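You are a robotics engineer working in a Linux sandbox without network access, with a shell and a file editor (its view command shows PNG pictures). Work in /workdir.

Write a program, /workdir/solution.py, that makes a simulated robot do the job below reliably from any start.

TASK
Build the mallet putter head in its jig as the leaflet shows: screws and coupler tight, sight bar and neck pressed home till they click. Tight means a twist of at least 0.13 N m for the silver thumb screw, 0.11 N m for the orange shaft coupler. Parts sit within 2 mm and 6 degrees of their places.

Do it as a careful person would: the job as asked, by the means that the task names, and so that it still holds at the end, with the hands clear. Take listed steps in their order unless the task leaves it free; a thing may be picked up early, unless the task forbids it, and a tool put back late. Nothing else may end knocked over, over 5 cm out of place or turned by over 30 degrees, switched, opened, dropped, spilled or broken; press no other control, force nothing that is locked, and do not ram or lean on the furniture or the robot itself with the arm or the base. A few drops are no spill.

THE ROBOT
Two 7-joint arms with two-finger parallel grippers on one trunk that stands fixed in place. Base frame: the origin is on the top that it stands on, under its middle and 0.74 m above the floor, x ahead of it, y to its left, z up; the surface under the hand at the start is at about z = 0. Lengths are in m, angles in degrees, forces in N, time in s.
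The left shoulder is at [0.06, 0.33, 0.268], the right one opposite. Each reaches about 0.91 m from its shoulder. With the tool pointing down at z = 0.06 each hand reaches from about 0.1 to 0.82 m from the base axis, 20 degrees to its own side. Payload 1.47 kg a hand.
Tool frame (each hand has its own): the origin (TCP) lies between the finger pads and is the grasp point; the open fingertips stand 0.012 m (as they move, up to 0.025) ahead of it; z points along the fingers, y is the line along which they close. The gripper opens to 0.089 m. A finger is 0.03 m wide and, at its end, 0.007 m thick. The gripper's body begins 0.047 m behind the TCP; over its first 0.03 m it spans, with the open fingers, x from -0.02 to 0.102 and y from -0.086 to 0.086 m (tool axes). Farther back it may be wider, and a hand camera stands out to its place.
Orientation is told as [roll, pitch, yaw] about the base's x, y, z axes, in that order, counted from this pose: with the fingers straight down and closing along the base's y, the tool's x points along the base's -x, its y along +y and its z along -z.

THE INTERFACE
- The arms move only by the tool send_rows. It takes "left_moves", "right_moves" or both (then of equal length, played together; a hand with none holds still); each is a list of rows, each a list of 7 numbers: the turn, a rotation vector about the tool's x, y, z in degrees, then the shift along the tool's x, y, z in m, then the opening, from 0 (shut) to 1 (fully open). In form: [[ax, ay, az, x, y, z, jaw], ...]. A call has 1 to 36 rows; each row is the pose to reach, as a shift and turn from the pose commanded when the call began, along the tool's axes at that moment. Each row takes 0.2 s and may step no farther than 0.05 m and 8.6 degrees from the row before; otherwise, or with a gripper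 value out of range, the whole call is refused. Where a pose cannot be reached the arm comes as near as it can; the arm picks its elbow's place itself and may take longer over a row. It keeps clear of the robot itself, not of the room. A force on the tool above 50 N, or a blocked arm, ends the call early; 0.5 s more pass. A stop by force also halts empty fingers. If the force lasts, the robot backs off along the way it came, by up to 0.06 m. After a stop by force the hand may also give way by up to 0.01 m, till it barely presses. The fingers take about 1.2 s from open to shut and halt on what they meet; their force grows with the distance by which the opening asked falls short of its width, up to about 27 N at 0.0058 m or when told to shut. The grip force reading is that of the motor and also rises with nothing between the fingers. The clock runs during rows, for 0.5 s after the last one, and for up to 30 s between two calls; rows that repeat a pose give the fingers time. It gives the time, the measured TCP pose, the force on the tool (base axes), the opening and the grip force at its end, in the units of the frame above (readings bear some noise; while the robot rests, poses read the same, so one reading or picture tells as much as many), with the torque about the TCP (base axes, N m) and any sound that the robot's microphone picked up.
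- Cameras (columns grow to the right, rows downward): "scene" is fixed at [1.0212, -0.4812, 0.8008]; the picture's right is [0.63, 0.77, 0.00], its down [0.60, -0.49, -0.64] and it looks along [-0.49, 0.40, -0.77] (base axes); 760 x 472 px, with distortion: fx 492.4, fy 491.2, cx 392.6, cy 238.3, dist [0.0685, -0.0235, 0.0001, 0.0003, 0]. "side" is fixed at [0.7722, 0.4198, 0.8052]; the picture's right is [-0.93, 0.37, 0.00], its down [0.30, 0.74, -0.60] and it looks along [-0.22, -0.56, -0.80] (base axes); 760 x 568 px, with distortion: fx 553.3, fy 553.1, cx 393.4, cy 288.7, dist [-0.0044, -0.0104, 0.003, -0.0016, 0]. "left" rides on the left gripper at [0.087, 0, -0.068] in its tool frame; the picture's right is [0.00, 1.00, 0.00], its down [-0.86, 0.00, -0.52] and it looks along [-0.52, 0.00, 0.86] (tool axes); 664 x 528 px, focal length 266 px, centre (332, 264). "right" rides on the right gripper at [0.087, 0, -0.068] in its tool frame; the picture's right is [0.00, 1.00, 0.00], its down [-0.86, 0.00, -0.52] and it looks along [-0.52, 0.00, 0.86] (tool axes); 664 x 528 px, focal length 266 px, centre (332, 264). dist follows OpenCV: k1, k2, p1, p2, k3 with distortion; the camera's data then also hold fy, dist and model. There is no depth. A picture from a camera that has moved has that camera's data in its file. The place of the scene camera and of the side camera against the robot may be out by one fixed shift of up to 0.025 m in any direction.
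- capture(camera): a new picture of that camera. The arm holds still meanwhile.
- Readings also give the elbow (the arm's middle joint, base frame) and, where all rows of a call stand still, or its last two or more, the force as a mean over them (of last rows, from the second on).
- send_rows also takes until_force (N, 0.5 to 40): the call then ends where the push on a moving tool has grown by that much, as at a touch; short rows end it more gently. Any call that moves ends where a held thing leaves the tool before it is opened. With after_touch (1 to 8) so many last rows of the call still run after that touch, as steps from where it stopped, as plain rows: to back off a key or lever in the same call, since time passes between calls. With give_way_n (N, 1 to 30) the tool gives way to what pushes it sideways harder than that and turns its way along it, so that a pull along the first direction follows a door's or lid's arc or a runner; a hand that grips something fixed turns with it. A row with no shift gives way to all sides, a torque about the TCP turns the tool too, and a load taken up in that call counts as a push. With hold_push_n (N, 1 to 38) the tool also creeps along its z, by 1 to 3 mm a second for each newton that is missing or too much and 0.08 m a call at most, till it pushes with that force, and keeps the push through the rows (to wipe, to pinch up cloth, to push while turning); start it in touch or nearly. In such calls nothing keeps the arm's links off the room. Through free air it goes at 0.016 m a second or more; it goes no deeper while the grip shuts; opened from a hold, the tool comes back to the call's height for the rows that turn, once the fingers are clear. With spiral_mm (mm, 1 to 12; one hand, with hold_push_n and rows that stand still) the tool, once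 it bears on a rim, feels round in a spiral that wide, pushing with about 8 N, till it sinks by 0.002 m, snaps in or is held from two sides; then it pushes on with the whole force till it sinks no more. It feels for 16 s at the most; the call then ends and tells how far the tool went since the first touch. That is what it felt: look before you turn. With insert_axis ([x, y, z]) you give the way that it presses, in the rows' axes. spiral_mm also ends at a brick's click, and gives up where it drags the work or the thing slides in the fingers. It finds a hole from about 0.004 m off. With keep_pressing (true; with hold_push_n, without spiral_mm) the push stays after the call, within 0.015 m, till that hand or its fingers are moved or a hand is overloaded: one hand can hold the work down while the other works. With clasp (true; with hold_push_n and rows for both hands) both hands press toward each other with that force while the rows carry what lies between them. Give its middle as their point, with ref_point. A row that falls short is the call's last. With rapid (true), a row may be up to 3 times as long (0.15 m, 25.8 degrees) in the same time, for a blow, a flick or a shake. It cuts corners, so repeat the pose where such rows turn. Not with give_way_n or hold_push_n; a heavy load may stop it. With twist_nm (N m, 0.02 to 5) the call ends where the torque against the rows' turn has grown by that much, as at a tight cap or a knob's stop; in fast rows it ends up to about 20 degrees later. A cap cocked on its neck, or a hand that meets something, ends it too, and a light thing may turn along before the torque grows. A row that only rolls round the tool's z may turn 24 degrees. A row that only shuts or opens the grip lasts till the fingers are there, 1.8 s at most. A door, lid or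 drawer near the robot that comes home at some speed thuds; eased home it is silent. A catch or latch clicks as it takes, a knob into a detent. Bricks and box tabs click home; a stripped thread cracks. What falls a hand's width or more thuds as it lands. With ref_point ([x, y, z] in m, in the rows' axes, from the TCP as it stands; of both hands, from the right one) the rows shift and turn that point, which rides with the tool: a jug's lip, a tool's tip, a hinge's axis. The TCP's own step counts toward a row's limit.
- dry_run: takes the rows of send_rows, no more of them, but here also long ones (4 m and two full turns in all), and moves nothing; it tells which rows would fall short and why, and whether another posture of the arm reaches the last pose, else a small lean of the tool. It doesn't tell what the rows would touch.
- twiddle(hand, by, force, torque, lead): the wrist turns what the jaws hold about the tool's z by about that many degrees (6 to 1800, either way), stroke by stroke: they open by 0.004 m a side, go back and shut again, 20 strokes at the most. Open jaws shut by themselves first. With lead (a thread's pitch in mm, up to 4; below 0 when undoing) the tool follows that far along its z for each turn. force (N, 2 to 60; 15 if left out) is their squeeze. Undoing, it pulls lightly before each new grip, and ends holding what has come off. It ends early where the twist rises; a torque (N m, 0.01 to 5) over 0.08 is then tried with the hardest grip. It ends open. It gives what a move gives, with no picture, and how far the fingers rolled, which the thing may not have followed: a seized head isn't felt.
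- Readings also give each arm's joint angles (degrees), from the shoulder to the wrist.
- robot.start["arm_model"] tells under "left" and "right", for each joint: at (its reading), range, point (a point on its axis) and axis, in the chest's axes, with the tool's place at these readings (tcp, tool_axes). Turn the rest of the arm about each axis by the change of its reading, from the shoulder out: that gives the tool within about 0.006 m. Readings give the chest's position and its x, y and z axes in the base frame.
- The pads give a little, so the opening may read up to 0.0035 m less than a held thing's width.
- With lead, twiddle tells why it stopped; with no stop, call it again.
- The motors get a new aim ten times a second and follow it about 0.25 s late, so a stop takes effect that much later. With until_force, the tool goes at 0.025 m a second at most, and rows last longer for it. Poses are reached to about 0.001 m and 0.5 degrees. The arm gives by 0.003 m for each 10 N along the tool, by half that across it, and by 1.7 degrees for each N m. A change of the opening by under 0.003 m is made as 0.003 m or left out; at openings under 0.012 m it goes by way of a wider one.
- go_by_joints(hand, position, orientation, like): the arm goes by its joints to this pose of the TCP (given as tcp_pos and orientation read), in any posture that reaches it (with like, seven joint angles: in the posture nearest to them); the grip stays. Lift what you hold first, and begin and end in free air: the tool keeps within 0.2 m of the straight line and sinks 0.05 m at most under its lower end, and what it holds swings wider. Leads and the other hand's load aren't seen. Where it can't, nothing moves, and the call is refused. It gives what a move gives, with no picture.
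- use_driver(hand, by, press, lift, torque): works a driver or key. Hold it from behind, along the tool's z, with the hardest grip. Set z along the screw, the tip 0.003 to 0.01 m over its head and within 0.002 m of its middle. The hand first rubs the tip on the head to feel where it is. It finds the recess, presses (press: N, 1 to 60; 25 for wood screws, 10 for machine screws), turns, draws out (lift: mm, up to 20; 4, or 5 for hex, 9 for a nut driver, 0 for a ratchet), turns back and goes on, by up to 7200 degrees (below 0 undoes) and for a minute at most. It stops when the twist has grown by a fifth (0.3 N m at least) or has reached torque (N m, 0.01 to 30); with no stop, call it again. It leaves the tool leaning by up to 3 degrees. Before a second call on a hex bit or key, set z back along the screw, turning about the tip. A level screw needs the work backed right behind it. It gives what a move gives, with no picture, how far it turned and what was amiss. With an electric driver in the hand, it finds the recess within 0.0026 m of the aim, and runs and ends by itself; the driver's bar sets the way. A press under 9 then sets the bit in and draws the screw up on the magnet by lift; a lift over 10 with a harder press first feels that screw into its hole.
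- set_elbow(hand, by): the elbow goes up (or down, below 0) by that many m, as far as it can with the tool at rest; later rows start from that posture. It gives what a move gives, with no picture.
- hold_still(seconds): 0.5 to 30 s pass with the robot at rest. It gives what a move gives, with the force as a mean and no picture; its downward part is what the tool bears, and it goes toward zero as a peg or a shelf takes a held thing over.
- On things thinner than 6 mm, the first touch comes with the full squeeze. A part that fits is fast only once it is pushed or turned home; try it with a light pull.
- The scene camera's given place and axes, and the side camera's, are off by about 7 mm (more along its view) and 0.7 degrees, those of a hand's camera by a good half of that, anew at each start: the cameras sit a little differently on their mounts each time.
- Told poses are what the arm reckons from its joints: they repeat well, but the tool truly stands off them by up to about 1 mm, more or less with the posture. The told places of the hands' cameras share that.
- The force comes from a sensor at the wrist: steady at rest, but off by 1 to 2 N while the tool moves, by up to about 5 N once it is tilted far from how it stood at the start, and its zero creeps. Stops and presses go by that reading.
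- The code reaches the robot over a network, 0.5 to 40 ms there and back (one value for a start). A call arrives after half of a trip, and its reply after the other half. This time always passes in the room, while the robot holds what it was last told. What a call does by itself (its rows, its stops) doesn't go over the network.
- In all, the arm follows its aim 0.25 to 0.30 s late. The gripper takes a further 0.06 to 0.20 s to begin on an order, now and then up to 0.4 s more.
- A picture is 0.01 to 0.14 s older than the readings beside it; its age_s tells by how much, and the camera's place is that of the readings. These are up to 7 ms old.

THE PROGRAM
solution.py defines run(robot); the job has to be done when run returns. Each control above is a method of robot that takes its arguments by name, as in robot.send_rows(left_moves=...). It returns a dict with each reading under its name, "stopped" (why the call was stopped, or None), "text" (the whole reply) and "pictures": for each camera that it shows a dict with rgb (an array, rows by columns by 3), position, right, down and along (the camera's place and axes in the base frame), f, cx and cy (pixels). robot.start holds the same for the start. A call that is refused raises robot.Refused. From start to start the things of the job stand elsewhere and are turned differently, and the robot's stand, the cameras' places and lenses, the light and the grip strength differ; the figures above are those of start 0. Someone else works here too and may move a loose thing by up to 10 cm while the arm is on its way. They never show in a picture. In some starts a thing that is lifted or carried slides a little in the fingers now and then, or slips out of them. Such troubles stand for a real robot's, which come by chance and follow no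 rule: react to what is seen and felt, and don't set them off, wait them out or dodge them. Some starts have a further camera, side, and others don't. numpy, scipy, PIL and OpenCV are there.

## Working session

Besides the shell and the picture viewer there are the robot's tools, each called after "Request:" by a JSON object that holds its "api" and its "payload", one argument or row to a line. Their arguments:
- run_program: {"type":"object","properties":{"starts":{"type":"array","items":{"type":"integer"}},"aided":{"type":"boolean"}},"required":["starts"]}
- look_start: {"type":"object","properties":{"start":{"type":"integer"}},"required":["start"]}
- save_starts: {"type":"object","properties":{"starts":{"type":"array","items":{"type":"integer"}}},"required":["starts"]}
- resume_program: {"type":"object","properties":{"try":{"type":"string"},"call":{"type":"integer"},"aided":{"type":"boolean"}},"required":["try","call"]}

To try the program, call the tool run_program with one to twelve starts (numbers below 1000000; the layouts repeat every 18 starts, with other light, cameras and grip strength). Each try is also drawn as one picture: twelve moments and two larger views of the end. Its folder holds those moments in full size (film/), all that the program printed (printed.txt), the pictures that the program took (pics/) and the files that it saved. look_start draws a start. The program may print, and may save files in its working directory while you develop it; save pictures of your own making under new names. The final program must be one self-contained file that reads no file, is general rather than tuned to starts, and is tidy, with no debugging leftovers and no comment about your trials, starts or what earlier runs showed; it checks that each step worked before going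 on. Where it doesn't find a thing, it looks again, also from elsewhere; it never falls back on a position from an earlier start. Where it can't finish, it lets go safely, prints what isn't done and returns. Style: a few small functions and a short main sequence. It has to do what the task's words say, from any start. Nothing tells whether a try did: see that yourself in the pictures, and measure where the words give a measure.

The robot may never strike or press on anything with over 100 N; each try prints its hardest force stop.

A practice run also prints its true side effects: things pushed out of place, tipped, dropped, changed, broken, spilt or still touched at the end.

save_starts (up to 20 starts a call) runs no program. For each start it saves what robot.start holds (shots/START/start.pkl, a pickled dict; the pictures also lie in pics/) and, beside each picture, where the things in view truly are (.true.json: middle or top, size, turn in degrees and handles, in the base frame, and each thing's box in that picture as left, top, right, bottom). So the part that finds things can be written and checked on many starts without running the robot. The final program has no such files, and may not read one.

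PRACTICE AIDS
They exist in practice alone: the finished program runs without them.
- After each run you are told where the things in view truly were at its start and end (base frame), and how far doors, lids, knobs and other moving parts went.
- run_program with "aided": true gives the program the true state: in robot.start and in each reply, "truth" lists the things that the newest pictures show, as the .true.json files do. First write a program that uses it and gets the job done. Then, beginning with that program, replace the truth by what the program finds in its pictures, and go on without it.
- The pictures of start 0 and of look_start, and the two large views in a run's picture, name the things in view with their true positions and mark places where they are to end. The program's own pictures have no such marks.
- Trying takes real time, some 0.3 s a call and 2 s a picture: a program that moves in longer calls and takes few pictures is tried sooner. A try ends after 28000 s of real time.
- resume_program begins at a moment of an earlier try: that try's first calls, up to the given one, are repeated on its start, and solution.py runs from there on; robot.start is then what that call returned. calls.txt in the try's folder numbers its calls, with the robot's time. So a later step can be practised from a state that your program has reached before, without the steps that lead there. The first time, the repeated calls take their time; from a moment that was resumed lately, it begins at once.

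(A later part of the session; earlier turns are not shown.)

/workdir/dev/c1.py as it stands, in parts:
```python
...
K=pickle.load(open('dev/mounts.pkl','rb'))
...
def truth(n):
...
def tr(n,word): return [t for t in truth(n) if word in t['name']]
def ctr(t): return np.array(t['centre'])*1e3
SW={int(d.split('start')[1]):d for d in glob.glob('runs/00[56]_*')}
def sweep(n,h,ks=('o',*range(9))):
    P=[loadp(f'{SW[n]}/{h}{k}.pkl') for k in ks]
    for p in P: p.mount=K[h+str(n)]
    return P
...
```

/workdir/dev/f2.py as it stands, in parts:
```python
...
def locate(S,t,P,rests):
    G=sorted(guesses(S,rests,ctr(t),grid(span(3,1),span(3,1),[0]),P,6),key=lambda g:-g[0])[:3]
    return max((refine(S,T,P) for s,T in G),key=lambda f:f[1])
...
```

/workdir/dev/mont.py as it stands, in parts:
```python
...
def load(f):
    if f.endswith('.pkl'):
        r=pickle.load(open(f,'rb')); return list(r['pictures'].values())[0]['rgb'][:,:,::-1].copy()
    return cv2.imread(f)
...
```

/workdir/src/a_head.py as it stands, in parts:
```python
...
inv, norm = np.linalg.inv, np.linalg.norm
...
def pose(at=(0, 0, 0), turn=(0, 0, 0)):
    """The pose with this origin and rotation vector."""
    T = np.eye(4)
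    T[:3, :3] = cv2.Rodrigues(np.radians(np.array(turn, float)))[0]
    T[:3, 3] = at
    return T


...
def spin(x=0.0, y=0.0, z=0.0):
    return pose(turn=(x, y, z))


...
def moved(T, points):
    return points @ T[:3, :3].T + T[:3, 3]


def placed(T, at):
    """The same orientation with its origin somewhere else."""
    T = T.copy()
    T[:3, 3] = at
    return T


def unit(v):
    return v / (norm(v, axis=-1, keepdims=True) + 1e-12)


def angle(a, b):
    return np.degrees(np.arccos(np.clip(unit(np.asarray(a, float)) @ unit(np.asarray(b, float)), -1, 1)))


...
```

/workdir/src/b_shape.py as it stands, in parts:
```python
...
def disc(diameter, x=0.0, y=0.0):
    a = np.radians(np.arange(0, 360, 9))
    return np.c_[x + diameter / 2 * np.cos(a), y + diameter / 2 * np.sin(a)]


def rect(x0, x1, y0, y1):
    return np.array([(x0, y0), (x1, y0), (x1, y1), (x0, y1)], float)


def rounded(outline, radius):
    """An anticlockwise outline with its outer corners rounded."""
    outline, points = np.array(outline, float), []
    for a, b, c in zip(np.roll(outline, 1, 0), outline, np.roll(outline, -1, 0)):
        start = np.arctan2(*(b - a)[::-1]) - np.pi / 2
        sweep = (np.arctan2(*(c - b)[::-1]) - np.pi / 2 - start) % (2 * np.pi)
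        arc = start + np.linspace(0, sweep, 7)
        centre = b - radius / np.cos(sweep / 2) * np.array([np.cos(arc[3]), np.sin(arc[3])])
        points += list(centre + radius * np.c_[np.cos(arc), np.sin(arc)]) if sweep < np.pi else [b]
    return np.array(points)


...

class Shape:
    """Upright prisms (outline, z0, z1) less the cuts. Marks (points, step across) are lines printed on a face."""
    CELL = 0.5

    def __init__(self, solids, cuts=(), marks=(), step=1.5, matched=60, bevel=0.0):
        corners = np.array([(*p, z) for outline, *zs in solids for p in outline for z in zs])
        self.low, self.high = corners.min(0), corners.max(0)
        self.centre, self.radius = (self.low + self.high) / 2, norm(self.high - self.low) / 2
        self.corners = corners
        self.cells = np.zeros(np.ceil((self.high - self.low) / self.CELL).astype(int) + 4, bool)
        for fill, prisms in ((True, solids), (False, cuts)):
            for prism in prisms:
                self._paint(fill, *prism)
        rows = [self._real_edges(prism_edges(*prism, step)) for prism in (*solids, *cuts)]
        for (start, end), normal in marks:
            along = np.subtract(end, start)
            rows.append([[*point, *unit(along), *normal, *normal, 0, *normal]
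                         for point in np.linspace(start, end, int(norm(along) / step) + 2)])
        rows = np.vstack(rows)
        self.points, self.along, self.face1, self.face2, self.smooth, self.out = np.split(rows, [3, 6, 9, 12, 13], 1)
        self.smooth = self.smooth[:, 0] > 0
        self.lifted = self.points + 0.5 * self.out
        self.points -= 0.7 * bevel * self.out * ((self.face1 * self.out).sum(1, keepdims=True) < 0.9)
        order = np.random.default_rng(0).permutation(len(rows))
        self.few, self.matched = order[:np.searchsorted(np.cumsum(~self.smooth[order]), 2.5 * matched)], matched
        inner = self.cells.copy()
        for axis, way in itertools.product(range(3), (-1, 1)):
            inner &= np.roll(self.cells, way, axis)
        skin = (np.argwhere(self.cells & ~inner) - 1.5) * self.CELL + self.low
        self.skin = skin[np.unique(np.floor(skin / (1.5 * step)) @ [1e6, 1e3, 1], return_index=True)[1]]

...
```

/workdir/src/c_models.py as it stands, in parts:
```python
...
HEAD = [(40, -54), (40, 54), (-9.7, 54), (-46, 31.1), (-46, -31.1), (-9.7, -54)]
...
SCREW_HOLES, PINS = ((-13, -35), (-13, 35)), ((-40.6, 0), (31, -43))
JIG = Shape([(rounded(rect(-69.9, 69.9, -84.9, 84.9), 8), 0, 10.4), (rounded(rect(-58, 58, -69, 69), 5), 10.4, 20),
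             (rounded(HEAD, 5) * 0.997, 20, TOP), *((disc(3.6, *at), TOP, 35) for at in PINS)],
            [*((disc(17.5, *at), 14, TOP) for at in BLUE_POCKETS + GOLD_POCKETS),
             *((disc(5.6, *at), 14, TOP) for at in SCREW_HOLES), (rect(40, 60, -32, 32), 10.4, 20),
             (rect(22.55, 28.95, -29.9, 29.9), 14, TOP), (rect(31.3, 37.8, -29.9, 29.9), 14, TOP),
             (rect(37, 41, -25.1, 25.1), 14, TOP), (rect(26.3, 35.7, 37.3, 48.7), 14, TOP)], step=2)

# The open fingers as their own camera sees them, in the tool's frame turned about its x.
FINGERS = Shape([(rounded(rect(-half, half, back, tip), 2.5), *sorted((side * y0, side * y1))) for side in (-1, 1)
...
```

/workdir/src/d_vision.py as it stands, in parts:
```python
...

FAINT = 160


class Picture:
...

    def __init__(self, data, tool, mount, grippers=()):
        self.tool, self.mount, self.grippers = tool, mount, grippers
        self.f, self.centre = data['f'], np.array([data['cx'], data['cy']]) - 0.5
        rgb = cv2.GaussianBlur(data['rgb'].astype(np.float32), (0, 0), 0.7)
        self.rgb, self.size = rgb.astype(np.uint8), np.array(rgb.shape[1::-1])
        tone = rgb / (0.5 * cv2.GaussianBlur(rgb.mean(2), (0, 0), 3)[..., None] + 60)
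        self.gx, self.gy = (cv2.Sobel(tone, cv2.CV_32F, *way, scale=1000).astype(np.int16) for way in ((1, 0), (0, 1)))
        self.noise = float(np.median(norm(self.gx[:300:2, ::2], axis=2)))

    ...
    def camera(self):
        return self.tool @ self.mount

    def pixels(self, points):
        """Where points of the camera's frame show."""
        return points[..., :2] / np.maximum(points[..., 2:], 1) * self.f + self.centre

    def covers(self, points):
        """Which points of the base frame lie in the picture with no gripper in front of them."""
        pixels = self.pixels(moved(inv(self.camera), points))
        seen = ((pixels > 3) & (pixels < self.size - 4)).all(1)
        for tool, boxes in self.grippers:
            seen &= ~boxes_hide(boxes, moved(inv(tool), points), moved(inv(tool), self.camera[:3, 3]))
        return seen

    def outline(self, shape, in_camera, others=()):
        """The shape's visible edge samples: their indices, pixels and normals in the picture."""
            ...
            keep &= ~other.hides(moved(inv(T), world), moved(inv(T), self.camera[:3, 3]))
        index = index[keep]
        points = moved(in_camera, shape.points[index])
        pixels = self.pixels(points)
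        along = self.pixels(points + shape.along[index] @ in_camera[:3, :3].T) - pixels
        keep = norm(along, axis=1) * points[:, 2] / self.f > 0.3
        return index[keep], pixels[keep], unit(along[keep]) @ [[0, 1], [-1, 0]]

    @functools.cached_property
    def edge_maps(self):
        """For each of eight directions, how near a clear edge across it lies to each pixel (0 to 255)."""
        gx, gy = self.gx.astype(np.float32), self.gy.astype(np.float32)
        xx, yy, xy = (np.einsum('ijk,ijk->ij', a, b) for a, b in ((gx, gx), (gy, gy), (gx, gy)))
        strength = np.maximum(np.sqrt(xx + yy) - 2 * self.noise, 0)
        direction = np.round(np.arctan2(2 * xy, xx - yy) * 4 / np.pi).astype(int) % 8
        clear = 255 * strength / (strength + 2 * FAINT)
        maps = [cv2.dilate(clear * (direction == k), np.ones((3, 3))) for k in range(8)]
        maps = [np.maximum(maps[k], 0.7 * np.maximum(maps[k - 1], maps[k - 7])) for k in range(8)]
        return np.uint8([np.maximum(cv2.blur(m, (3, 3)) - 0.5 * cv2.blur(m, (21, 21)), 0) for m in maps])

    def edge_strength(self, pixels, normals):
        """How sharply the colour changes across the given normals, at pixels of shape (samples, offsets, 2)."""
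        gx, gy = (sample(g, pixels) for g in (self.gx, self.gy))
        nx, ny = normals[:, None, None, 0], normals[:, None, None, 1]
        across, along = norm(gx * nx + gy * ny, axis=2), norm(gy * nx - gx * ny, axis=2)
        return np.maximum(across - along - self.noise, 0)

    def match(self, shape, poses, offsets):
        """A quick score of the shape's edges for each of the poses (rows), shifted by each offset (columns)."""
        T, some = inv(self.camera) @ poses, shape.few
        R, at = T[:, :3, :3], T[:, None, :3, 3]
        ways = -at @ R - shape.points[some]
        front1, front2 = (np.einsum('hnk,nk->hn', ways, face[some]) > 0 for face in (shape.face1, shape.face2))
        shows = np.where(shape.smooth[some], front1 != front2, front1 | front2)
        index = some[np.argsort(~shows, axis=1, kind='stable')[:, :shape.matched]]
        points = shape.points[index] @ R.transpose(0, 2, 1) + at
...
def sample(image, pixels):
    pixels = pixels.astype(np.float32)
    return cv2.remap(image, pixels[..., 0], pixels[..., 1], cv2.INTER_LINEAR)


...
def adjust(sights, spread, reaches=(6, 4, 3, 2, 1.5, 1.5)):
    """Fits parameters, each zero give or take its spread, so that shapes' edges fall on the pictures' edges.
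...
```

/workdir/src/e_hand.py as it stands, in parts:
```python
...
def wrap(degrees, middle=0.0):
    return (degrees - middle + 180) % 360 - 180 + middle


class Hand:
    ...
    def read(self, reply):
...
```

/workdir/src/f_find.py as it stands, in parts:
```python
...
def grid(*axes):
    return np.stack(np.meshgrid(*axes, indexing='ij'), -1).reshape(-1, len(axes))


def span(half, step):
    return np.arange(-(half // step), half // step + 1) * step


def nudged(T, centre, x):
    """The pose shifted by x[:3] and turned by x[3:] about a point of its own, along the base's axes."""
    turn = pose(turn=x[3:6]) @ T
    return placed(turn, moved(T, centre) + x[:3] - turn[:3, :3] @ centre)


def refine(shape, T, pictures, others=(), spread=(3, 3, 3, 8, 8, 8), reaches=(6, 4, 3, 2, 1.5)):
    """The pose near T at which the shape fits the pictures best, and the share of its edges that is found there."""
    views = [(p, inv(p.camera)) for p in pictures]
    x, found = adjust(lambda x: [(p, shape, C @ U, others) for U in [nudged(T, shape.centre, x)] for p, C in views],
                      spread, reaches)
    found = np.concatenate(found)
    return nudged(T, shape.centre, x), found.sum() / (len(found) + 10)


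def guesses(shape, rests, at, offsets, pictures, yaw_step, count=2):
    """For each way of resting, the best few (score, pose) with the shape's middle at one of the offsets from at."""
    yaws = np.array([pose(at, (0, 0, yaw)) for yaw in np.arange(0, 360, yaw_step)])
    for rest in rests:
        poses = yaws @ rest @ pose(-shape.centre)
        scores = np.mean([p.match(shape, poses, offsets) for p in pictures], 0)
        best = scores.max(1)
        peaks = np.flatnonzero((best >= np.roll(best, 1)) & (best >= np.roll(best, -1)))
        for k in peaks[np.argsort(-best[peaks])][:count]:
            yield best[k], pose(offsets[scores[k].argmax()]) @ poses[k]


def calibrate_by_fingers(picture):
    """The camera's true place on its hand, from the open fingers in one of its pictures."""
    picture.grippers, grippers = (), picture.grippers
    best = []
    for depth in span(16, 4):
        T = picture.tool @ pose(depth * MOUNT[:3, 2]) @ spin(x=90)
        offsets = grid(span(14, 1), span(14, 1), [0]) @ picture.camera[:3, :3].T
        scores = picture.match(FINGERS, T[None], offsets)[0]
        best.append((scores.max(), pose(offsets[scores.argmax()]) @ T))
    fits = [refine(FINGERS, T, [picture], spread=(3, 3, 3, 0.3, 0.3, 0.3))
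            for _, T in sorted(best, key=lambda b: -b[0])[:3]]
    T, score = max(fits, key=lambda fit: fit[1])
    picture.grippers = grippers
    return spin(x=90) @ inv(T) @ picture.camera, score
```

View /workdir/runs/006_start3/film.png

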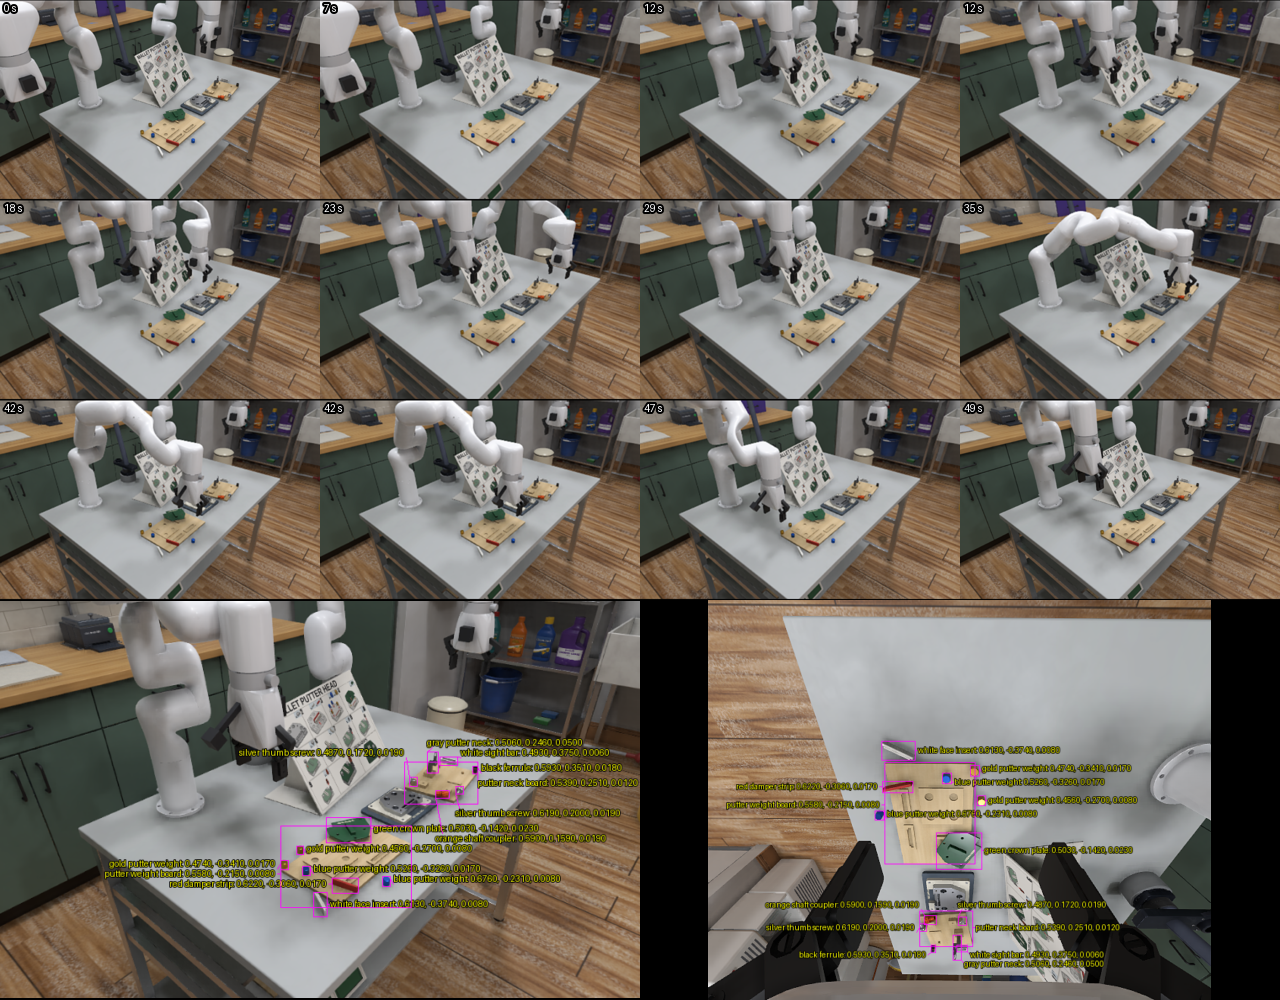

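```bash
cd /workdir; python3 - <<'E'
s=open('src/b_shape.py').read()
s=s.replace('''def rounded(''','''def box(length, width, x=0.0, y=0.0):
    return rect(x - length / 2, x + length / 2, y - width / 2, y + width / 2)


def rounded(''')
a=s.index("        for (start, end), normal in marks:"); b=s.index("        self.points, self.along")
s=s[:a]+"        rows = np.vstack(rows + list(marks))\n"+s[b:]
s=s.replace('''class Shape:
    """Upright prisms (outline, z0, z1) less the cuts. Marks (points, step across) are lines printed on a face."""''','''def line(start, end, normal):
    """Edge samples of a line that is drawn on a flat face."""
    along = np.subtract(end, start)
    points = np.linspace(start, end, int(norm(along) / 1.5))
    return [[*point, *unit(along), *normal, *normal, 0, *normal] for point in points]


def ring(diameter, z):
    """Edge samples of a line that runs round a cylinder."""
    return [[x * diameter / 2, y * diameter / 2, z, -y, x, 0, x, y, 0, x, y, 0, 0, x, y, 0] for x, y in disc(2)]


class Shape:
    """Upright prisms (outline, z0, z1) less the cuts, with lines marked on them and bevelled edges."""''')
open('src/b_shape.py','w').write(s)
s=open('src/c_models.py').read()
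a=s.index("# The open fingers")
s=s[:a]+'''WEIGHT_BOARD = Shape([(box(169.4, 269.4), 0, 9), (box(89.5, 89.5, -20, -40), 9, 13.5),
                      *((box(55, 7.5, -32.7, y), 9, 16) for y in (42, 92)),
                      *((box(20.5, 73.5, 56.4, y), 9, 13) for y in (-45, 45))],
                     [(box(7, 60, 55.5, y), 9, 13) for y in (-45, 45)], step=2, matched=120)
NECK_BOARD = Shape([(box(149.3, 199.3), 0, 9), *((box(24, 24, x, -70), 9, 20) for x in (-30, 40)),
                    (box(28, 28, -40), 9, 24), (box(40, 6.5, 40), 9, 14), *((disc(7, x, 65), 9, 21) for x in (-34.5, 41))],
                   step=2, matched=120)

# A part's frame lies in its underside, with the jig's axes when the part is in its place.
INSERT = Shape([(box(5, 58), 0, 16), (rect(2.5, 5.5, -24.4, 24.4), 0, 16)], bevel=0.2)
DAMPER = Shape([(box(5, 58), 0, 16)], bevel=0.2)
WEIGHT = Shape([(disc(15.8), 0, 16)], step=1, bevel=0.9)
CROWN = Shape([(rounded(HEAD, 5) * 0.998, 0, 3.5), (rect(-28, 16, -5.8, 5.8), 3.5, 12)],
              [(rect(22.4, 45, 33.4, 60), 0, 3.5), *((disc(6, *at), 0, 3.5) for at in SCREW_HOLES + PINS)], matched=120)
SCREW = Shape([(disc(4.5), 0, 9), (disc(9.6), 9, 18.4), (disc(19.4), 18.4, 26.5)], step=1, matched=80, bevel=0.3)
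BAR = Shape([(box(50, 18), 0, 12)], [(box(45, 12.6), 0, 9)], matched=100, bevel=0.3,
            marks=[line((-22, y, 12), (22, y, 12), (0, 0, 1)) for y in (-0.9, 0.9)])
NECK = Shape([(box(8, 10), 0, 13), (box(11.5, 13.4), 13, 38), (rect(-5.75, 18.4, -6.7, 6.7), 38, 46),
              (disc(13, 12), 46, 50.6), (disc(8.6, 12), 50.6, 69), (disc(7.9, 12), 69, 79)], step=1, matched=100)
FERRULE = Shape([(disc(14.6), 0, 18)], [(disc(9.8), 0, 18)], step=1, bevel=0.3,
                marks=[ring(14.6, z) for z in (3.6, 14.4)])
COUPLER = Shape([(disc(14.2), 0, 16), (disc(19), 16, 33.7)], [(disc(8.6), 0, 12)], step=1, matched=80, bevel=0.3)

'''+s[a:]
open('src/c_models.py','w').write(s)
E
cat > dev/t.py <<'E'
exec(open('/workdir/dev/f2.py').read())
KS={'blue':(WEIGHT,'r'),'gold':(WEIGHT,'r'),'damper':(DAMPER,'r'),'insert':(INSERT,'r'),'crown':(CROWN,'r'),'screw':(SCREW,'l'),'bar':(BAR,'l'),'gray':(NECK,'l'),'ferrule':(FERRULE,'l'),'coupler':(COUPLER,'l')}
GT={}; C={}
for n in SW:
    PP={h:sweep(n,h,range(9)) for h in 'lr'}
    for h in 'lr':
        G=grid(np.arange(380,740,8.),np.arange(-600,600,8.),[0])
        cols=[sample(p.rgb,p.pixels(moved(inv(p.camera),G[p.covers(G)]))[None])[0] for p in PP[h]]
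        col=np.vstack(cols).astype(float); ch=col/col.sum(1,keepdims=True); g=col[(ch[:,0]-ch[:,2])<np.median(ch[:,0]-ch[:,2])+.02]
        C[n,h]=np.median(g,0); b=col[(ch[:,0]-ch[:,2])>np.median(ch[:,0]-ch[:,2])+.06]; C.setdefault('board',[]).append(b/C[n,h]); C.setdefault('table',[]).append(g/C[n,h])
        print(n,h,C[n,h],np.median(b,0)/C[n,h])
    for w,(S,h) in KS.items():
        for i,t in enumerate(tr(n,w)):
            if 'board' in t['name']: continue
            at=ctr(t); P=[p for p in PP[h] if p.covers(at[None]+span(20,20)[:,None]*[1,1,0]).all()]; P=sorted(P,key=lambda p:norm(p.camera[:3,3]-at))[:4]
            k=t['tilt']; rests=[spin(*(k*np.array([np.cos(a),np.sin(a)]))) for a in np.radians(np.arange(0,360,45 if w=='crown' else 90))] if k%180 else [spin(y=k)]
            if len(P)<2: print('few views',n,w); continue
            T,s=locate(S,t,P,rests); GT[n,w,i]=(T,s,t)
            for p in P:
                px=p.pixels(moved(inv(p.camera)@T,S.centre+(S.skin-S.centre)*.6)); C.setdefault(w,[]).append(sample(p.rgb,px[None][:,::max(1,len(px)//60)])[0]/C[n,h])
pickle.dump((GT,C),open('dev/gt.pkl','wb'))
img=np.full((900,1600,3),255,np.uint8)
for w,col in dict(table=(160,160,160),board=(100,170,220),blue=(255,0,0),gold=(0,200,200),damper=(0,0,255),coupler=(0,120,255),crown=(0,150,0),ferrule=(0,0,0),screw=(255,0,255),insert=(255,200,0)).items():
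    c=np.vstack(C[w]); c=c[np.random.default_rng(0).permutation(len(c))[:2500]]; l=np.log(c+.08); u=l[:,0]-l[:,1]; v=l[:,1]-l[:,2]; b=l.mean(1)
    for a1,a2,a3 in zip(u,v,b):
        cv2.circle(img,(int(400+a1*280),int(600-a2*280)),1,col,-1); cv2.circle(img,(int(1150+a2*220),int(200-a3*300)),1,col,-1)
for k in np.arange(-1,2.1,.5):
    cv2.putText(img,str(k),(int(400+k*280),890),0,.5,(0,0,0)); cv2.putText(img,str(k),(0,int(600-k*280)),0,.5,(0,0,0)); cv2.putText(img,str(k),(int(1150+k*220),890),0,.5,(0,0,0)); cv2.putText(img,str(-k),(860,int(200+k*300)),0,.5,(0,0,0))
cv2.imwrite('v/a.png',img)
E
time python3 dev/t.py
```

```text
17 l [190. 186. 170.] [1.03 0.89 0.69]
17 r [187. 182. 169.] [0.96 0.83 0.64]
few views 17 damper
11 l [183. 184. 180.] [1.02 0.89 0.69]
11 r [150. 152. 149.] [1.15 1.   0.79]
5 l [199. 203. 206.] [1.08 0.94 0.74]
5 r [181. 178. 175.] [1.1  0.95 0.75]
9 l [152. 156. 159.] [1.07 0.9  0.71]
9 r [133. 139. 141.] [1.07 0.91 0.7 ]
7 l [171. 169. 155.] [1.19 1.05 0.83]
7 r [163. 152. 136.] [1.1  0.96 0.74]
3 l [161. 167. 172.] [1.09 0.95 0.74]
3 r [192. 188. 186.] [1.03 0.9  0.7 ]
10 l [174. 178. 169.] [1.08 0.96 0.76]
10 r [224. 240. 229.] [1.08 0.97 0.76]
4 l [160. 161. 158.] [1.18 1.03 0.82]
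4 r [170. 167. 158.] [1.12 0.98 0.77]
12 l [184. 181. 182.] [1.04 0.91 0.72]
12 r [152. 155. 159.] [1.03 0.89 0.7 ]
14 l [191. 190. 183.] [1.05 0.92 0.72]
14 r [162. 167. 158.] [1.15 1.01 0.78]
16 l [204. 196. 187.] [1.03 0.9  0.72]
16 r [193. 193. 185.] [1.03 0.9  0.7 ]
real	0m16.292s
user	0m16.127s
sys	0m0.428s
```

View /workdir/v/a.png

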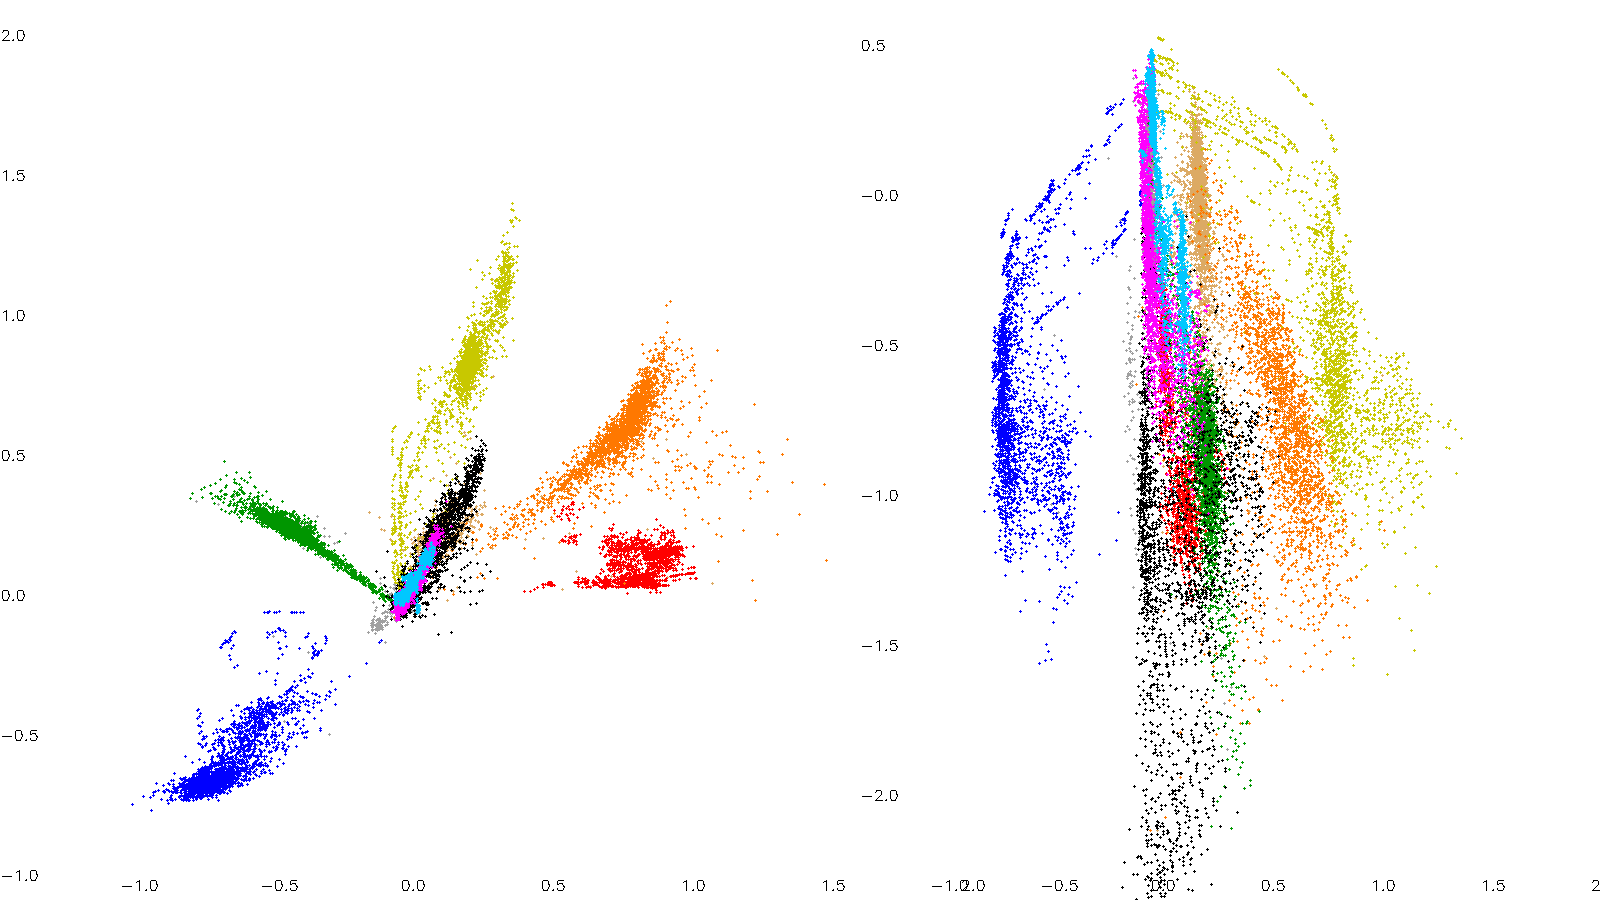

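```bash
cd /workdir
python3 - <<'E'
s=open('src/d_vision.py').read()
s=s.replace('''FAINT = 160
''','''FAINT = 160
TABLE = np.stack(np.meshgrid(np.arange(360, 740, 4), np.arange(-620, 620, 4), (8, 18), indexing='ij'), -1)
''')
s=s.replace('''    def edge_strength(self''','''    @functools.cached_property
    def table(self):
        """The pixels of the grid of points over the table, and which of them show."""
        seen = np.array([self.covers(row) for row in TABLE.reshape(len(TABLE), -1, 3)])
        return self.pixels(moved(inv(self.camera), TABLE.reshape(*seen.shape, 3))).astype(np.float32), seen

    def likeness(self, colour, pixels):
        """How like a colour the picture is at these pixels (0 to 1)."""
        tint = np.log(sample(self.rgb, pixels) / self.white + 0.08) @ [[1, 0, 1 / 3], [-1, 1, 1 / 3], [0, -1, 1 / 3]]
        return np.exp(-(((tint - colour[0]) / colour[1]) ** 2).sum(-1))

    def strange_edges(self, things):
        """How dense the edges are round each pixel, leaving out those of the known things."""
        edges = self.edge_maps.max(0)
        for thing in things:
            for pixel in self.outline(thing.shape, inv(self.camera) @ thing.T)[1]:
                cv2.circle(edges, np.int32(pixel), 4, 0, -1)
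        return cv2.GaussianBlur(np.maximum(edges, 20) / np.float32(100) - 0.2, (0, 0), 4)

    def edge_strength(self''')
s=s.replace("def __init__(self, data, tool, mount, grippers=()):\n        self.tool, self.mount, self.grippers = tool, mount, grippers","def __init__(self, data, tool, mount, grippers=(), white=170):\n        self.tool, self.mount, self.grippers, self.white = tool, mount, grippers, white")
open('src/d_vision.py','w').write(s)
s=open('src/f_find.py').read()
a=s.index("def refine"); b=s.index("def calibrate_by_fingers")
s=s[:a]+'''def refine(shape, T, pictures, others=(), spread=(3, 3, 3, 8, 8, 8), reaches=(6, 4, 3, 2, 1.5)):
    """The pose near T at which the shape fits the pictures best, and how well each of its edge samples is found."""
    views = [(p, inv(p.camera)) for p in pictures]
    x, found = adjust(lambda x: [(p, shape, C @ U, others) for U in [nudged(T, shape.centre, x)] for p, C in views],
                      spread, reaches)
    return nudged(T, shape.centre, x), np.concatenate(found)


def share(found):
    return found.sum() / (len(found) + 10)


def guesses(shape, rest, at, offsets, pictures):
    """The two best (score, pose) of a shape that rests in this way with its lowest point at an offset from at."""
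    rest = placed(rest, -rest[:3, :3] @ shape.centre)
    rest[2, 3] -= moved(rest, shape.corners)[:, 2].min()
    poses = np.array([pose(at, (0, 0, yaw)) @ rest for yaw in np.arange(0, 360, max(170 / shape.radius, 2))])
    scores = np.mean([p.match(shape, poses, offsets) for p in pictures], 0)
    best = scores.max(1)
    peaks = np.flatnonzero((best >= np.roll(best, 1)) & (best >= np.roll(best, -1)))
    return [(best[k], pose(offsets[scores[k].argmax()]) @ poses[k]) for k in peaks[np.argsort(-best[peaks])][:2]]


def colour_match(thing, T, pictures):
    inner = thing.shape.skin[::len(thing.shape.skin) // 100 + 1] * 0.7 + thing.shape.centre * 0.3
    return np.mean([p.likeness(thing.colour, p.pixels(moved(inv(p.camera) @ T, inner))[None]) for p in pictures])


def locate(thing, at, pictures, known, reach):
    """The best (score, pose) of a thing that lies within reach of a spot, on the table or on the known things."""
    shape, others = thing.shape, [(k.shape, k.T) for k in known]
    middle = np.array([*at[:2], 15.0])
    pictures = [p for p in pictures if p.covers(middle + grid([-1, 1], [-1, 1], [0]) * shape.radius / 2).sum() > 2]
    pictures = sorted(pictures, key=lambda p: norm(p.camera[:3, 3] - middle))[:4]
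    if not pictures:
        return 0, None
    ground = np.vstack([middle * (1, 1, 0)] + [k.skin for k in known])
    top = min(ground[norm(ground[:, :2] - at[:2], axis=1) < 15, 2].max(), 36) if thing.holds else 0
    step = max(2, reach / 10)
    offsets = grid(span(reach, step), span(reach, step), np.arange(0, top + 3, 4.5))
    starts = [guess for rest in thing.rests for guess in guesses(shape, rest, (*at[:2], 0), offsets, pictures)]
    fits = []
    for _, T in sorted(starts, key=lambda guess: -guess[0])[:5]:
        T, found = refine(shape, T, pictures, others)
        tinted = min(colour_match(thing, T, pictures) * 3, 1)
        fits.append((tinted * found.sum() / (0.7 * len(found) + 0.1 * len(pictures) * (~shape.smooth).sum()), T))
    return max(fits, key=lambda fit: fit[0])


def spots(thing, pictures, known, count):
    """The likeliest places of a thing: those that have its colour in all the pictures."""
    votes = views = 0
    for p in pictures:
        pixels, seen = p.table
        vote = p.likeness(thing.colour, pixels)
        if thing.colour in (WHITE, SILVER):
            vote *= sample(p.strange_edges(known), pixels)
        votes, views = votes + seen * np.log(vote + 0.05), views + seen
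    votes = np.exp((votes - 3) / (views + 1)).reshape(TABLE.shape[:3]) - 0.05
    for k in known:
        if k.holds:
            votes[cKDTree(k.skin).query(TABLE, distance_upper_bound=5)[0] < 5] = 0
    votes = cv2.GaussianBlur(votes.max(2), (0, 0), thing.shape.radius / 10, borderType=cv2.BORDER_CONSTANT)
    for _ in range(count):
        at = TABLE[..., 0, :2].reshape(-1, 2)[votes.argmax()]
        votes[norm(TABLE[..., 0, :2] - at, axis=2) < max(0.6 * thing.shape.radius, 15)] = 0
        yield at


'''+s[b:]
s=s.replace("""    T, score = max(fits, key=lambda fit: fit[1])""","""    T, found = max(fits, key=lambda fit: share(fit[1]))""").replace("@ picture.camera, score","@ picture.camera, share(found)")
open('src/f_find.py','w').write(s)
open('src/c_things.py','w').write('''

# --------------------------------------------------------------------------------------------------------- things

# A colour is the middle and the spread of log(red / green), log(green / blue) and log(brightness), against the table.
BLUE, GOLD = ((-0.7, -0.6, -0.7), (0.4, 0.4, 1.5)), ((0.22, 0.9, -0.5), (0.25, 0.4, 1.5))
RED, ORANGE = ((0.83, 0.12, -0.8), (0.35, 0.2, 1.5)), ((0.75, 0.62, -0.6), (0.3, 0.3, 1.5))
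GREEN, BLACK = ((-0.5, 0.27, -1), (0.3, 0.25, 1.5)), ((0.03, 0.1, -1.3), (0.2, 0.4, 0.6))
WHITE, SILVER = ((0, 0, 0.3), (0.12, 0.13, 0.6)), ((0, 0.02, -0.2), (0.12, 0.15, 0.8))
WOOD, SLATE = ((0.12, 0.21, 0), (0.1, 0.09, 1)), ((-0.15, -0.14, -0.7), (0.12, 0.1, 0.7))
AS_IS = np.eye(4)


class Thing:
    """Something on the table; T is its pose, or None as long as that is not known."""

    def __init__(self, name, shape, colour, rests=(AS_IS,), holds=()):
        self.name, self.shape, self.colour, self.rests, self.holds = name, shape, colour, rests, holds
        self.T = None

    @property
    def skin(self):
        return moved(self.T, self.shape.skin)

    @property
    def centre(self):
        return moved(self.T, self.shape.centre)


def leaning(rests, axis):
    return [pose(turn=np.multiply(axis, lean)) @ rest for lean in (0, -15, 15) for rest in rests]


def make_things():
    ROUND = (AS_IS, spin(y=90))
    return [Thing('jig', JIG, SLATE), Thing('weight board', WEIGHT_BOARD, WOOD), Thing('neck board', NECK_BOARD, WOOD),
            Thing('insert', INSERT, WHITE, leaning((AS_IS, spin(y=90), spin(y=-90)), (1, 0, 0)), 1),
            Thing('damper', DAMPER, RED, leaning(ROUND, (1, 0, 0))[:4], 1),
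            *(Thing('blue weight', WEIGHT, BLUE, ROUND, 1) for _ in range(2)),
            *(Thing('gold weight', WEIGHT, GOLD, ROUND, 1) for _ in range(2)),
            Thing('crown', CROWN, GREEN, [AS_IS] + [spin(z=-a) @ spin(x=11) @ spin(z=a) for a in range(0, 360, 45)], 1),
            *(Thing('screw', SCREW, SILVER, [spin(y=a) for a in (0, 67, 97, 180)], 1) for _ in range(2)),
            Thing('bar', BAR, WHITE, leaning((AS_IS, spin(x=90), spin(x=180)), (0, 1, 0))[:6], 1),
            Thing('neck', NECK, BLACK, (AS_IS, spin(x=90), spin(x=-90)), 1),
            Thing('ferrule', FERRULE, BLACK, ROUND, 1),
            Thing('coupler', COUPLER, ORANGE, [spin(y=a) for a in (0, 75, 90, 180)], 1)]
''')
E
cat > dev/d1.py <<'E'
exec(open('/workdir/dev/c1.py').read())
import time
WORD={'jig':'mallet head','neck':'gray','blue weight':'blue','gold weight':'gold'}
SIDE={'r':['jig','weight board','crown','blue weight','blue weight','gold weight','gold weight','damper','insert'],'l':['jig','neck board','neck','coupler','ferrule','bar','screw','screw']}
for n in map(int,sys.argv[1:]):
  for h in 'rl':
    t0=time.time(); P=sweep(n,h); px,seen=P[0].table; w=np.median(sample(P[0].rgb,px)[seen],0)
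    for p in P: p.white=w
    things=make_things(); known=[]; out=[]
    for name in SIDE[h]:
        th=[t for t in things if t.name==name and t.T is None][0]
        PP=P[1:] if th.holds else P
        fits=[locate(th,at,PP,known,max(8,.25*th.shape.radius)) for at in spots(th,PP,known,4 if th.colour in(WHITE,SILVER,BLACK) else 2)]
        k=int(np.argmax([f[0] for f in fits])); s,th.T=fits[k]; known.append(th)
        c=th.centre+([-3,0,5] if name=='jig' else 0); t=min(tr(n,WORD.get(name,name)),key=lambda t:norm(ctr(t)-c)); e=norm(ctr(t)-c); tl=angle(th.T[:3,2],(0,0,1))
        dt=abs(tl-t['tilt']); dt=min(dt,abs(180-tl-t['tilt'])) if name.split()[-1] in('weight','ferrule','insert','damper') else dt
        dy=wrap(np.degrees(np.arctan2(th.T[1,0],th.T[0,0]))+90-t['yaw']) if name in('jig','weight board','neck board','crown','neck') else 0
        out.append(f"{name[:6]} #{k} {s:.2f}/{sorted(f[0] for f in fits)[-2]:.2f} {e:.0f}mm {dt:.0f}d"+(' <<<<' if e>3.5 or dt>9 or abs(dy)>6 else ''))
    print(n,h,f'{time.time()-t0:.0f}s',' | '.join(out),flush=True)
E
export OMP_NUM_THREADS=1 OPENBLAS_NUM_THREADS=1; (python3 dev/d1.py 3 4 > /tmp/a.txt 2>&1 &  python3 dev/d1.py 10 12 > /tmp/b.txt 2>&1; wait); cat /tmp/a.txt /tmp/b.txt
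```

```text
3 r 8s jig #0 0.09/0.09 38mm 0d <<<< | weight #0 0.62/0.09 1mm 0d | crown #0 0.77/0.20 2mm 0d | blue w #1 0.92/0.92 1mm 3d | blue w #0 0.92/0.88 1mm 3d | gold w #0 0.88/0.87 1mm 4d | gold w #1 0.88/0.87 1mm 4d | damper #0 0.89/0.63 1mm 1d | insert #2 0.48/0.47 405mm 1d <<<<
3 l 7s jig #1 0.07/0.05 18mm 1d <<<< | neck b #0 0.61/0.15 1mm 1d | neck #0 0.25/0.23 330mm 86d <<<< | couple #0 0.70/0.42 2mm 2d | ferrul #3 0.25/0.24 336mm 80d <<<< | bar #3 0.46/0.45 464mm 165d <<<< | screw #2 0.33/0.30 174mm 35d <<<< | screw #1 0.34/0.32 537mm 8d <<<<
4 r 7s jig #1 0.12/0.08 23mm 0d <<<< | weight #0 0.60/0.28 2mm 0d | crown #0 0.69/0.16 1mm 0d | blue w #1 0.80/0.74 2mm 3d | blue w #0 0.74/0.70 2mm 1d | gold w #1 0.84/0.72 1mm 2d | gold w #0 0.72/0.08 2mm 3d | damper #0 0.81/0.61 2mm 0d | insert #0 0.56/0.53 314mm 86d <<<<
4 l 7s jig #1 0.07/0.07 30mm 1d <<<< | neck b #0 0.61/0.25 1mm 0d | neck #2 0.16/0.13 150mm 86d <<<< | couple #0 0.63/0.32 2mm 0d | ferrul #2 0.25/0.19 339mm 85d <<<< | bar #0 0.51/0.44 290mm 89d <<<< | screw #0 0.57/0.38 1mm 2d | screw #1 0.38/0.37 167mm 3d <<<<
10 r 7s jig #0 0.05/0.05 62mm 3d <<<< | weight #0 0.62/0.26 3mm 0d | crown #0 0.72/0.19 3mm 0d | blue w #0 0.88/0.85 3mm 3d | blue w #0 0.85/0.62 2mm 2d | gold w #0 0.80/0.78 2mm 2d | gold w #0 0.78/0.36 2mm 2d | damper #0 0.91/0.69 2mm 1d | insert #2 0.37/0.35 309mm 81d <<<<
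10 l 7s jig #1 0.06/0.06 27mm 1d <<<< | neck b #0 0.70/0.21 2mm 0d | neck #3 0.16/0.15 253mm 89d <<<< | couple #0 0.79/0.55 1mm 1d | ferrul #0 0.82/0.39 1mm 1d | bar #1 0.79/0.70 2mm 0d | screw #2 0.34/0.32 355mm 32d <<<< | screw #2 0.59/0.26 1mm 1d
12 r 7s jig #1 0.09/0.07 17mm 1d <<<< | weight #0 0.59/0.21 2mm 0d | crown #0 0.69/0.16 1mm 1d | blue w #1 0.78/0.68 1mm 1d | blue w #0 0.68/0.54 1mm 3d | gold w #1 0.77/0.73 1mm 4d | gold w #0 0.73/0.38 1mm 0d | damper #0 0.92/0.60 2mm 1d | insert #0 0.38/0.38 440mm 6d <<<<
12 l 7s jig #1 0.06/0.05 32mm 3d <<<< | neck b #0 0.61/0.28 1mm 0d | neck #3 0.24/0.15 343mm 91d <<<< | couple #0 0.71/0.36 1mm 1d | ferrul #0 0.71/0.19 0mm 1d | bar #2 0.44/0.41 282mm 98d <<<< | screw #2 0.32/0.29 122mm 3d <<<< | screw #2 0.29/0.25 439mm 2d <<<<
```

```bash
cd /workdir; cat > dev/t.py <<'E'
exec(open('/workdir/dev/c1.py').read())
GT,C=pickle.load(open('dev/gt.pkl','rb'))
Mx=np.array([[1, 0, 1 / 3], [-1, 1, 1 / 3], [0, -1, 1 / 3]])
for n in SW:
    P=sweep(n,'l',('o',0,1,2)); px,seen=P[0].table; w=np.median(sample(P[0].rgb,px)[seen],0)
    pts=moved(K['jigl'+str(n)],np.array([(x,y,10) for x in(-64,64) for y in range(-70,71,10)]+[(x,y,10) for y in(-78,78) for x in range(-50,51,10)],float))
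    c=np.vstack([np.log(sample(p.rgb,p.pixels(moved(inv(p.camera),pts[p.covers(pts)]))[None])[0]/w+.08)@Mx for p in P])
    print(n,w,np.percentile(c,[20,50,80],axis=0).ravel())
for k in ('gray','ferrule','bar','insert','screw','table'):
    c=np.log(np.vstack(C[k])+.08)@Mx; print(k,np.percentile(c,[10,30,50,70,90],axis=0).T.ravel())
E
python3 dev/t.py
```

```text
17 [190. 177. 150.] [-0.11 -0.15 -0.42 -0.09 -0.14 -0.26 -0.07 -0.11 -0.15]
11 [194. 191. 184.] [-0.09 -0.11 -0.49 -0.08 -0.1  -0.39 -0.03 -0.02 -0.11]
5 [188. 187. 177.] [-0.11 -0.16 -0.37 -0.1  -0.15 -0.29 -0.08 -0.14 -0.21]
9 [166. 166. 158.] [-0.11 -0.16 -0.52 -0.09 -0.15 -0.42 -0.03 -0.08 -0.2 ]
7 [185. 182. 158.] [-0.08 -0.13 -0.52 -0.07 -0.13 -0.38 -0.05 -0.08 -0.24]
3 [161. 164. 164.] [-0.1  -0.12 -0.46 -0.09 -0.12 -0.39 -0.05 -0.06 -0.24]
10 [190. 194. 182.] [-0.09 -0.11 -0.51 -0.07 -0.1  -0.41 -0.02 -0.02 -0.18]
4 [170. 169. 155.] [-0.09 -0.15 -0.5  -0.08 -0.14 -0.38 -0.05 -0.09 -0.26]
12 [193. 183. 181.] [-0.1  -0.1  -0.53 -0.09 -0.09 -0.39 -0.05 -0.03 -0.09]
14 [215. 210. 200.] [-0.09 -0.1  -0.54 -0.07 -0.09 -0.43 -0.03 -0.02 -0.16]
16 [225. 213. 203.] [-0.07 -0.09 -0.53 -0.06 -0.08 -0.42 -0.04 -0.02 -0.21]
gray [-0.02  0.01  0.06  0.09  0.12 -0.06 -0.01  0.08  0.14  0.2  -1.04 -0.83 -0.76 -0.69 -0.55]
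ferrule [ 0.    0.03  0.09  0.15  0.24 -0.03  0.01  0.1   0.23  0.37 -1.98 -1.33 -1.13 -0.93 -0.7 ]
bar [-0.    0.01  0.01  0.02  0.03 -0.03  0.    0.01  0.01  0.03 -0.26  0.05  0.2   0.3   0.38]
insert [ 0.01  0.01  0.03  0.06  0.09 -0.01  0.01  0.02  0.07  0.15 -0.34 -0.12  0.17  0.28  0.4 ]
screw [-0.    0.01  0.02  0.04  0.1  -0.03 -0.01  0.    0.04  0.15 -0.59 -0.4  -0.25 -0.06  0.19]
table [-0.02 -0.   -0.    0.01  0.02 -0.02 -0.01 -0.    0.    0.02 -0.36 -0.05  0.08  0.15  0.23]
```

```bash
cd /workdir; python3 - <<'E'
s=open('src/d_vision.py').read()
s=s.replace("(8, 18), indexing","(8, 18, 50), indexing")
s=s.replace('''    def likeness(self''','''    def table_colour(self):
        colours = sample(self.rgb, self.table[0])[self.table[1]].astype(float)
        warmth = (colours[:, 0] - colours[:, 2]) / (colours.sum(1) + 1)
        return np.median(colours[warmth < np.median(warmth)], 0)

    def likeness(self''')
open('src/d_vision.py','w').write(s)
s=open('src/c_things.py').read()
s=s.replace("WOOD, SLATE = ((0.12, 0.21, 0), (0.1, 0.09, 1)), ((-0.15, -0.14, -0.7), (0.12, 0.1, 0.7))","WOOD, GREY = ((0.12, 0.21, 0), (0.1, 0.09, 1)), ((0.05, 0.08, -0.8), (0.12, 0.17, 0.4))")
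s=s.replace("JIG, SLATE","JIG, SILVER").replace("NECK, BLACK","NECK, GREY")
open('src/c_things.py','w').write(s)
s=open('dev/d1.py').read()
s=s.replace("px,seen=P[0].table; w=np.median(sample(P[0].rgb,px)[seen],0)","w=P[0].table_colour()").replace("(WHITE,SILVER,BLACK)","(WHITE,SILVER,BLACK,GREY)")
open('dev/d1.py','w').write(s)
E
cat > dev/par.sh <<'E'
#!/bin/bash
# par.sh script "args1" "args2"
export OMP_NUM_THREADS=1 OPENBLAS_NUM_THREADS=1; cd /workdir
python3 $1 $2 > /tmp/a.txt 2>&1 & python3 $1 $3 > /tmp/b.txt 2>&1; wait; cat /tmp/a.txt /tmp/b.txt
E
chmod +x dev/par.sh; dev/par.sh dev/d1.py "3 4" "10 12"
```

```text
3 r 9s jig #0 0.39/0.33 2mm 1d | weight #0 0.62/0.21 1mm 0d | crown #0 0.77/0.20 2mm 0d | blue w #1 0.92/0.92 1mm 3d | blue w #0 0.92/0.88 1mm 3d | gold w #0 0.88/0.87 1mm 4d | gold w #0 0.87/0.01 1mm 1d | damper #0 0.89/0.60 1mm 1d | insert #0 0.49/0.48 377mm 79d <<<<
3 l 8s jig #0 0.52/0.26 3mm 0d | neck b #0 0.61/0.21 1mm 1d | neck #3 0.20/0.19 330mm 90d <<<< | couple #0 0.70/0.42 2mm 2d | ferrul #2 0.30/0.23 336mm 79d <<<< | bar #3 0.46/0.44 473mm 165d <<<< | screw #0 0.30/0.28 194mm 36d <<<< | screw #2 0.34/0.33 537mm 8d <<<<
4 r 7s jig #0 0.37/0.36 6mm 1d <<<< | weight #0 0.60/0.23 2mm 0d | crown #0 0.69/0.16 1mm 0d | blue w #1 0.80/0.74 2mm 3d | blue w #0 0.74/0.70 2mm 1d | gold w #1 0.84/0.72 1mm 2d | gold w #0 0.72/0.09 2mm 3d | damper #0 0.81/0.61 2mm 0d | insert #0 0.50/0.20 437mm 5d <<<<
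4 l 8s jig #0 0.71/0.18 2mm 0d | neck b #0 0.43/0.27 3mm 1d | neck #1 0.19/0.15 155mm 92d <<<< | couple #0 0.63/0.32 2mm 0d | ferrul #0 0.27/0.26 55mm 88d <<<< | bar #0 0.74/0.74 1mm 2d | screw #0 0.57/0.34 1mm 2d | screw #0 0.34/0.33 208mm 4d <<<<
10 r 8s jig #0 0.68/0.20 3mm 0d | weight #0 0.62/0.17 3mm 0d | crown #0 0.72/0.24 3mm 0d | blue w #0 0.88/0.85 3mm 3d | blue w #0 0.85/0.62 2mm 2d | gold w #0 0.80/0.78 2mm 2d | gold w #0 0.78/0.37 2mm 2d | damper #0 0.91/0.69 2mm 1d | insert #3 0.39/0.37 496mm 87d <<<<
10 l 8s jig #0 0.76/0.22 2mm 0d | neck b #0 0.70/0.20 2mm 0d | neck #2 0.21/0.18 167mm 85d <<<< | couple #0 0.79/0.55 1mm 1d | ferrul #2 0.82/0.39 1mm 1d | bar #0 0.79/0.70 2mm 0d | screw #3 0.15/0.14 471mm 3d <<<< | screw #0 0.22/0.18 482mm 29d <<<<
12 r 7s jig #0 0.65/0.20 2mm 0d | weight #0 0.59/0.21 2mm 0d | crown #0 0.69/0.17 1mm 1d | blue w #1 0.78/0.68 1mm 1d | blue w #0 0.68/0.54 1mm 3d | gold w #1 0.77/0.73 1mm 4d | gold w #0 0.73/0.38 1mm 0d | damper #0 0.92/0.60 2mm 1d | insert #1 0.39/0.38 453mm 90d <<<<
12 l 8s jig #0 0.37/0.22 16mm 0d <<<< | neck b #1 0.61/0.22 1mm 0d | neck #0 0.21/0.18 164mm 87d <<<< | couple #0 0.71/0.36 1mm 1d | ferrul #2 0.71/0.31 0mm 1d | bar #2 0.45/0.41 284mm 98d <<<< | screw #1 0.25/0.24 301mm 34d <<<< | screw #2 0.32/0.28 122mm 3d <<<<
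```

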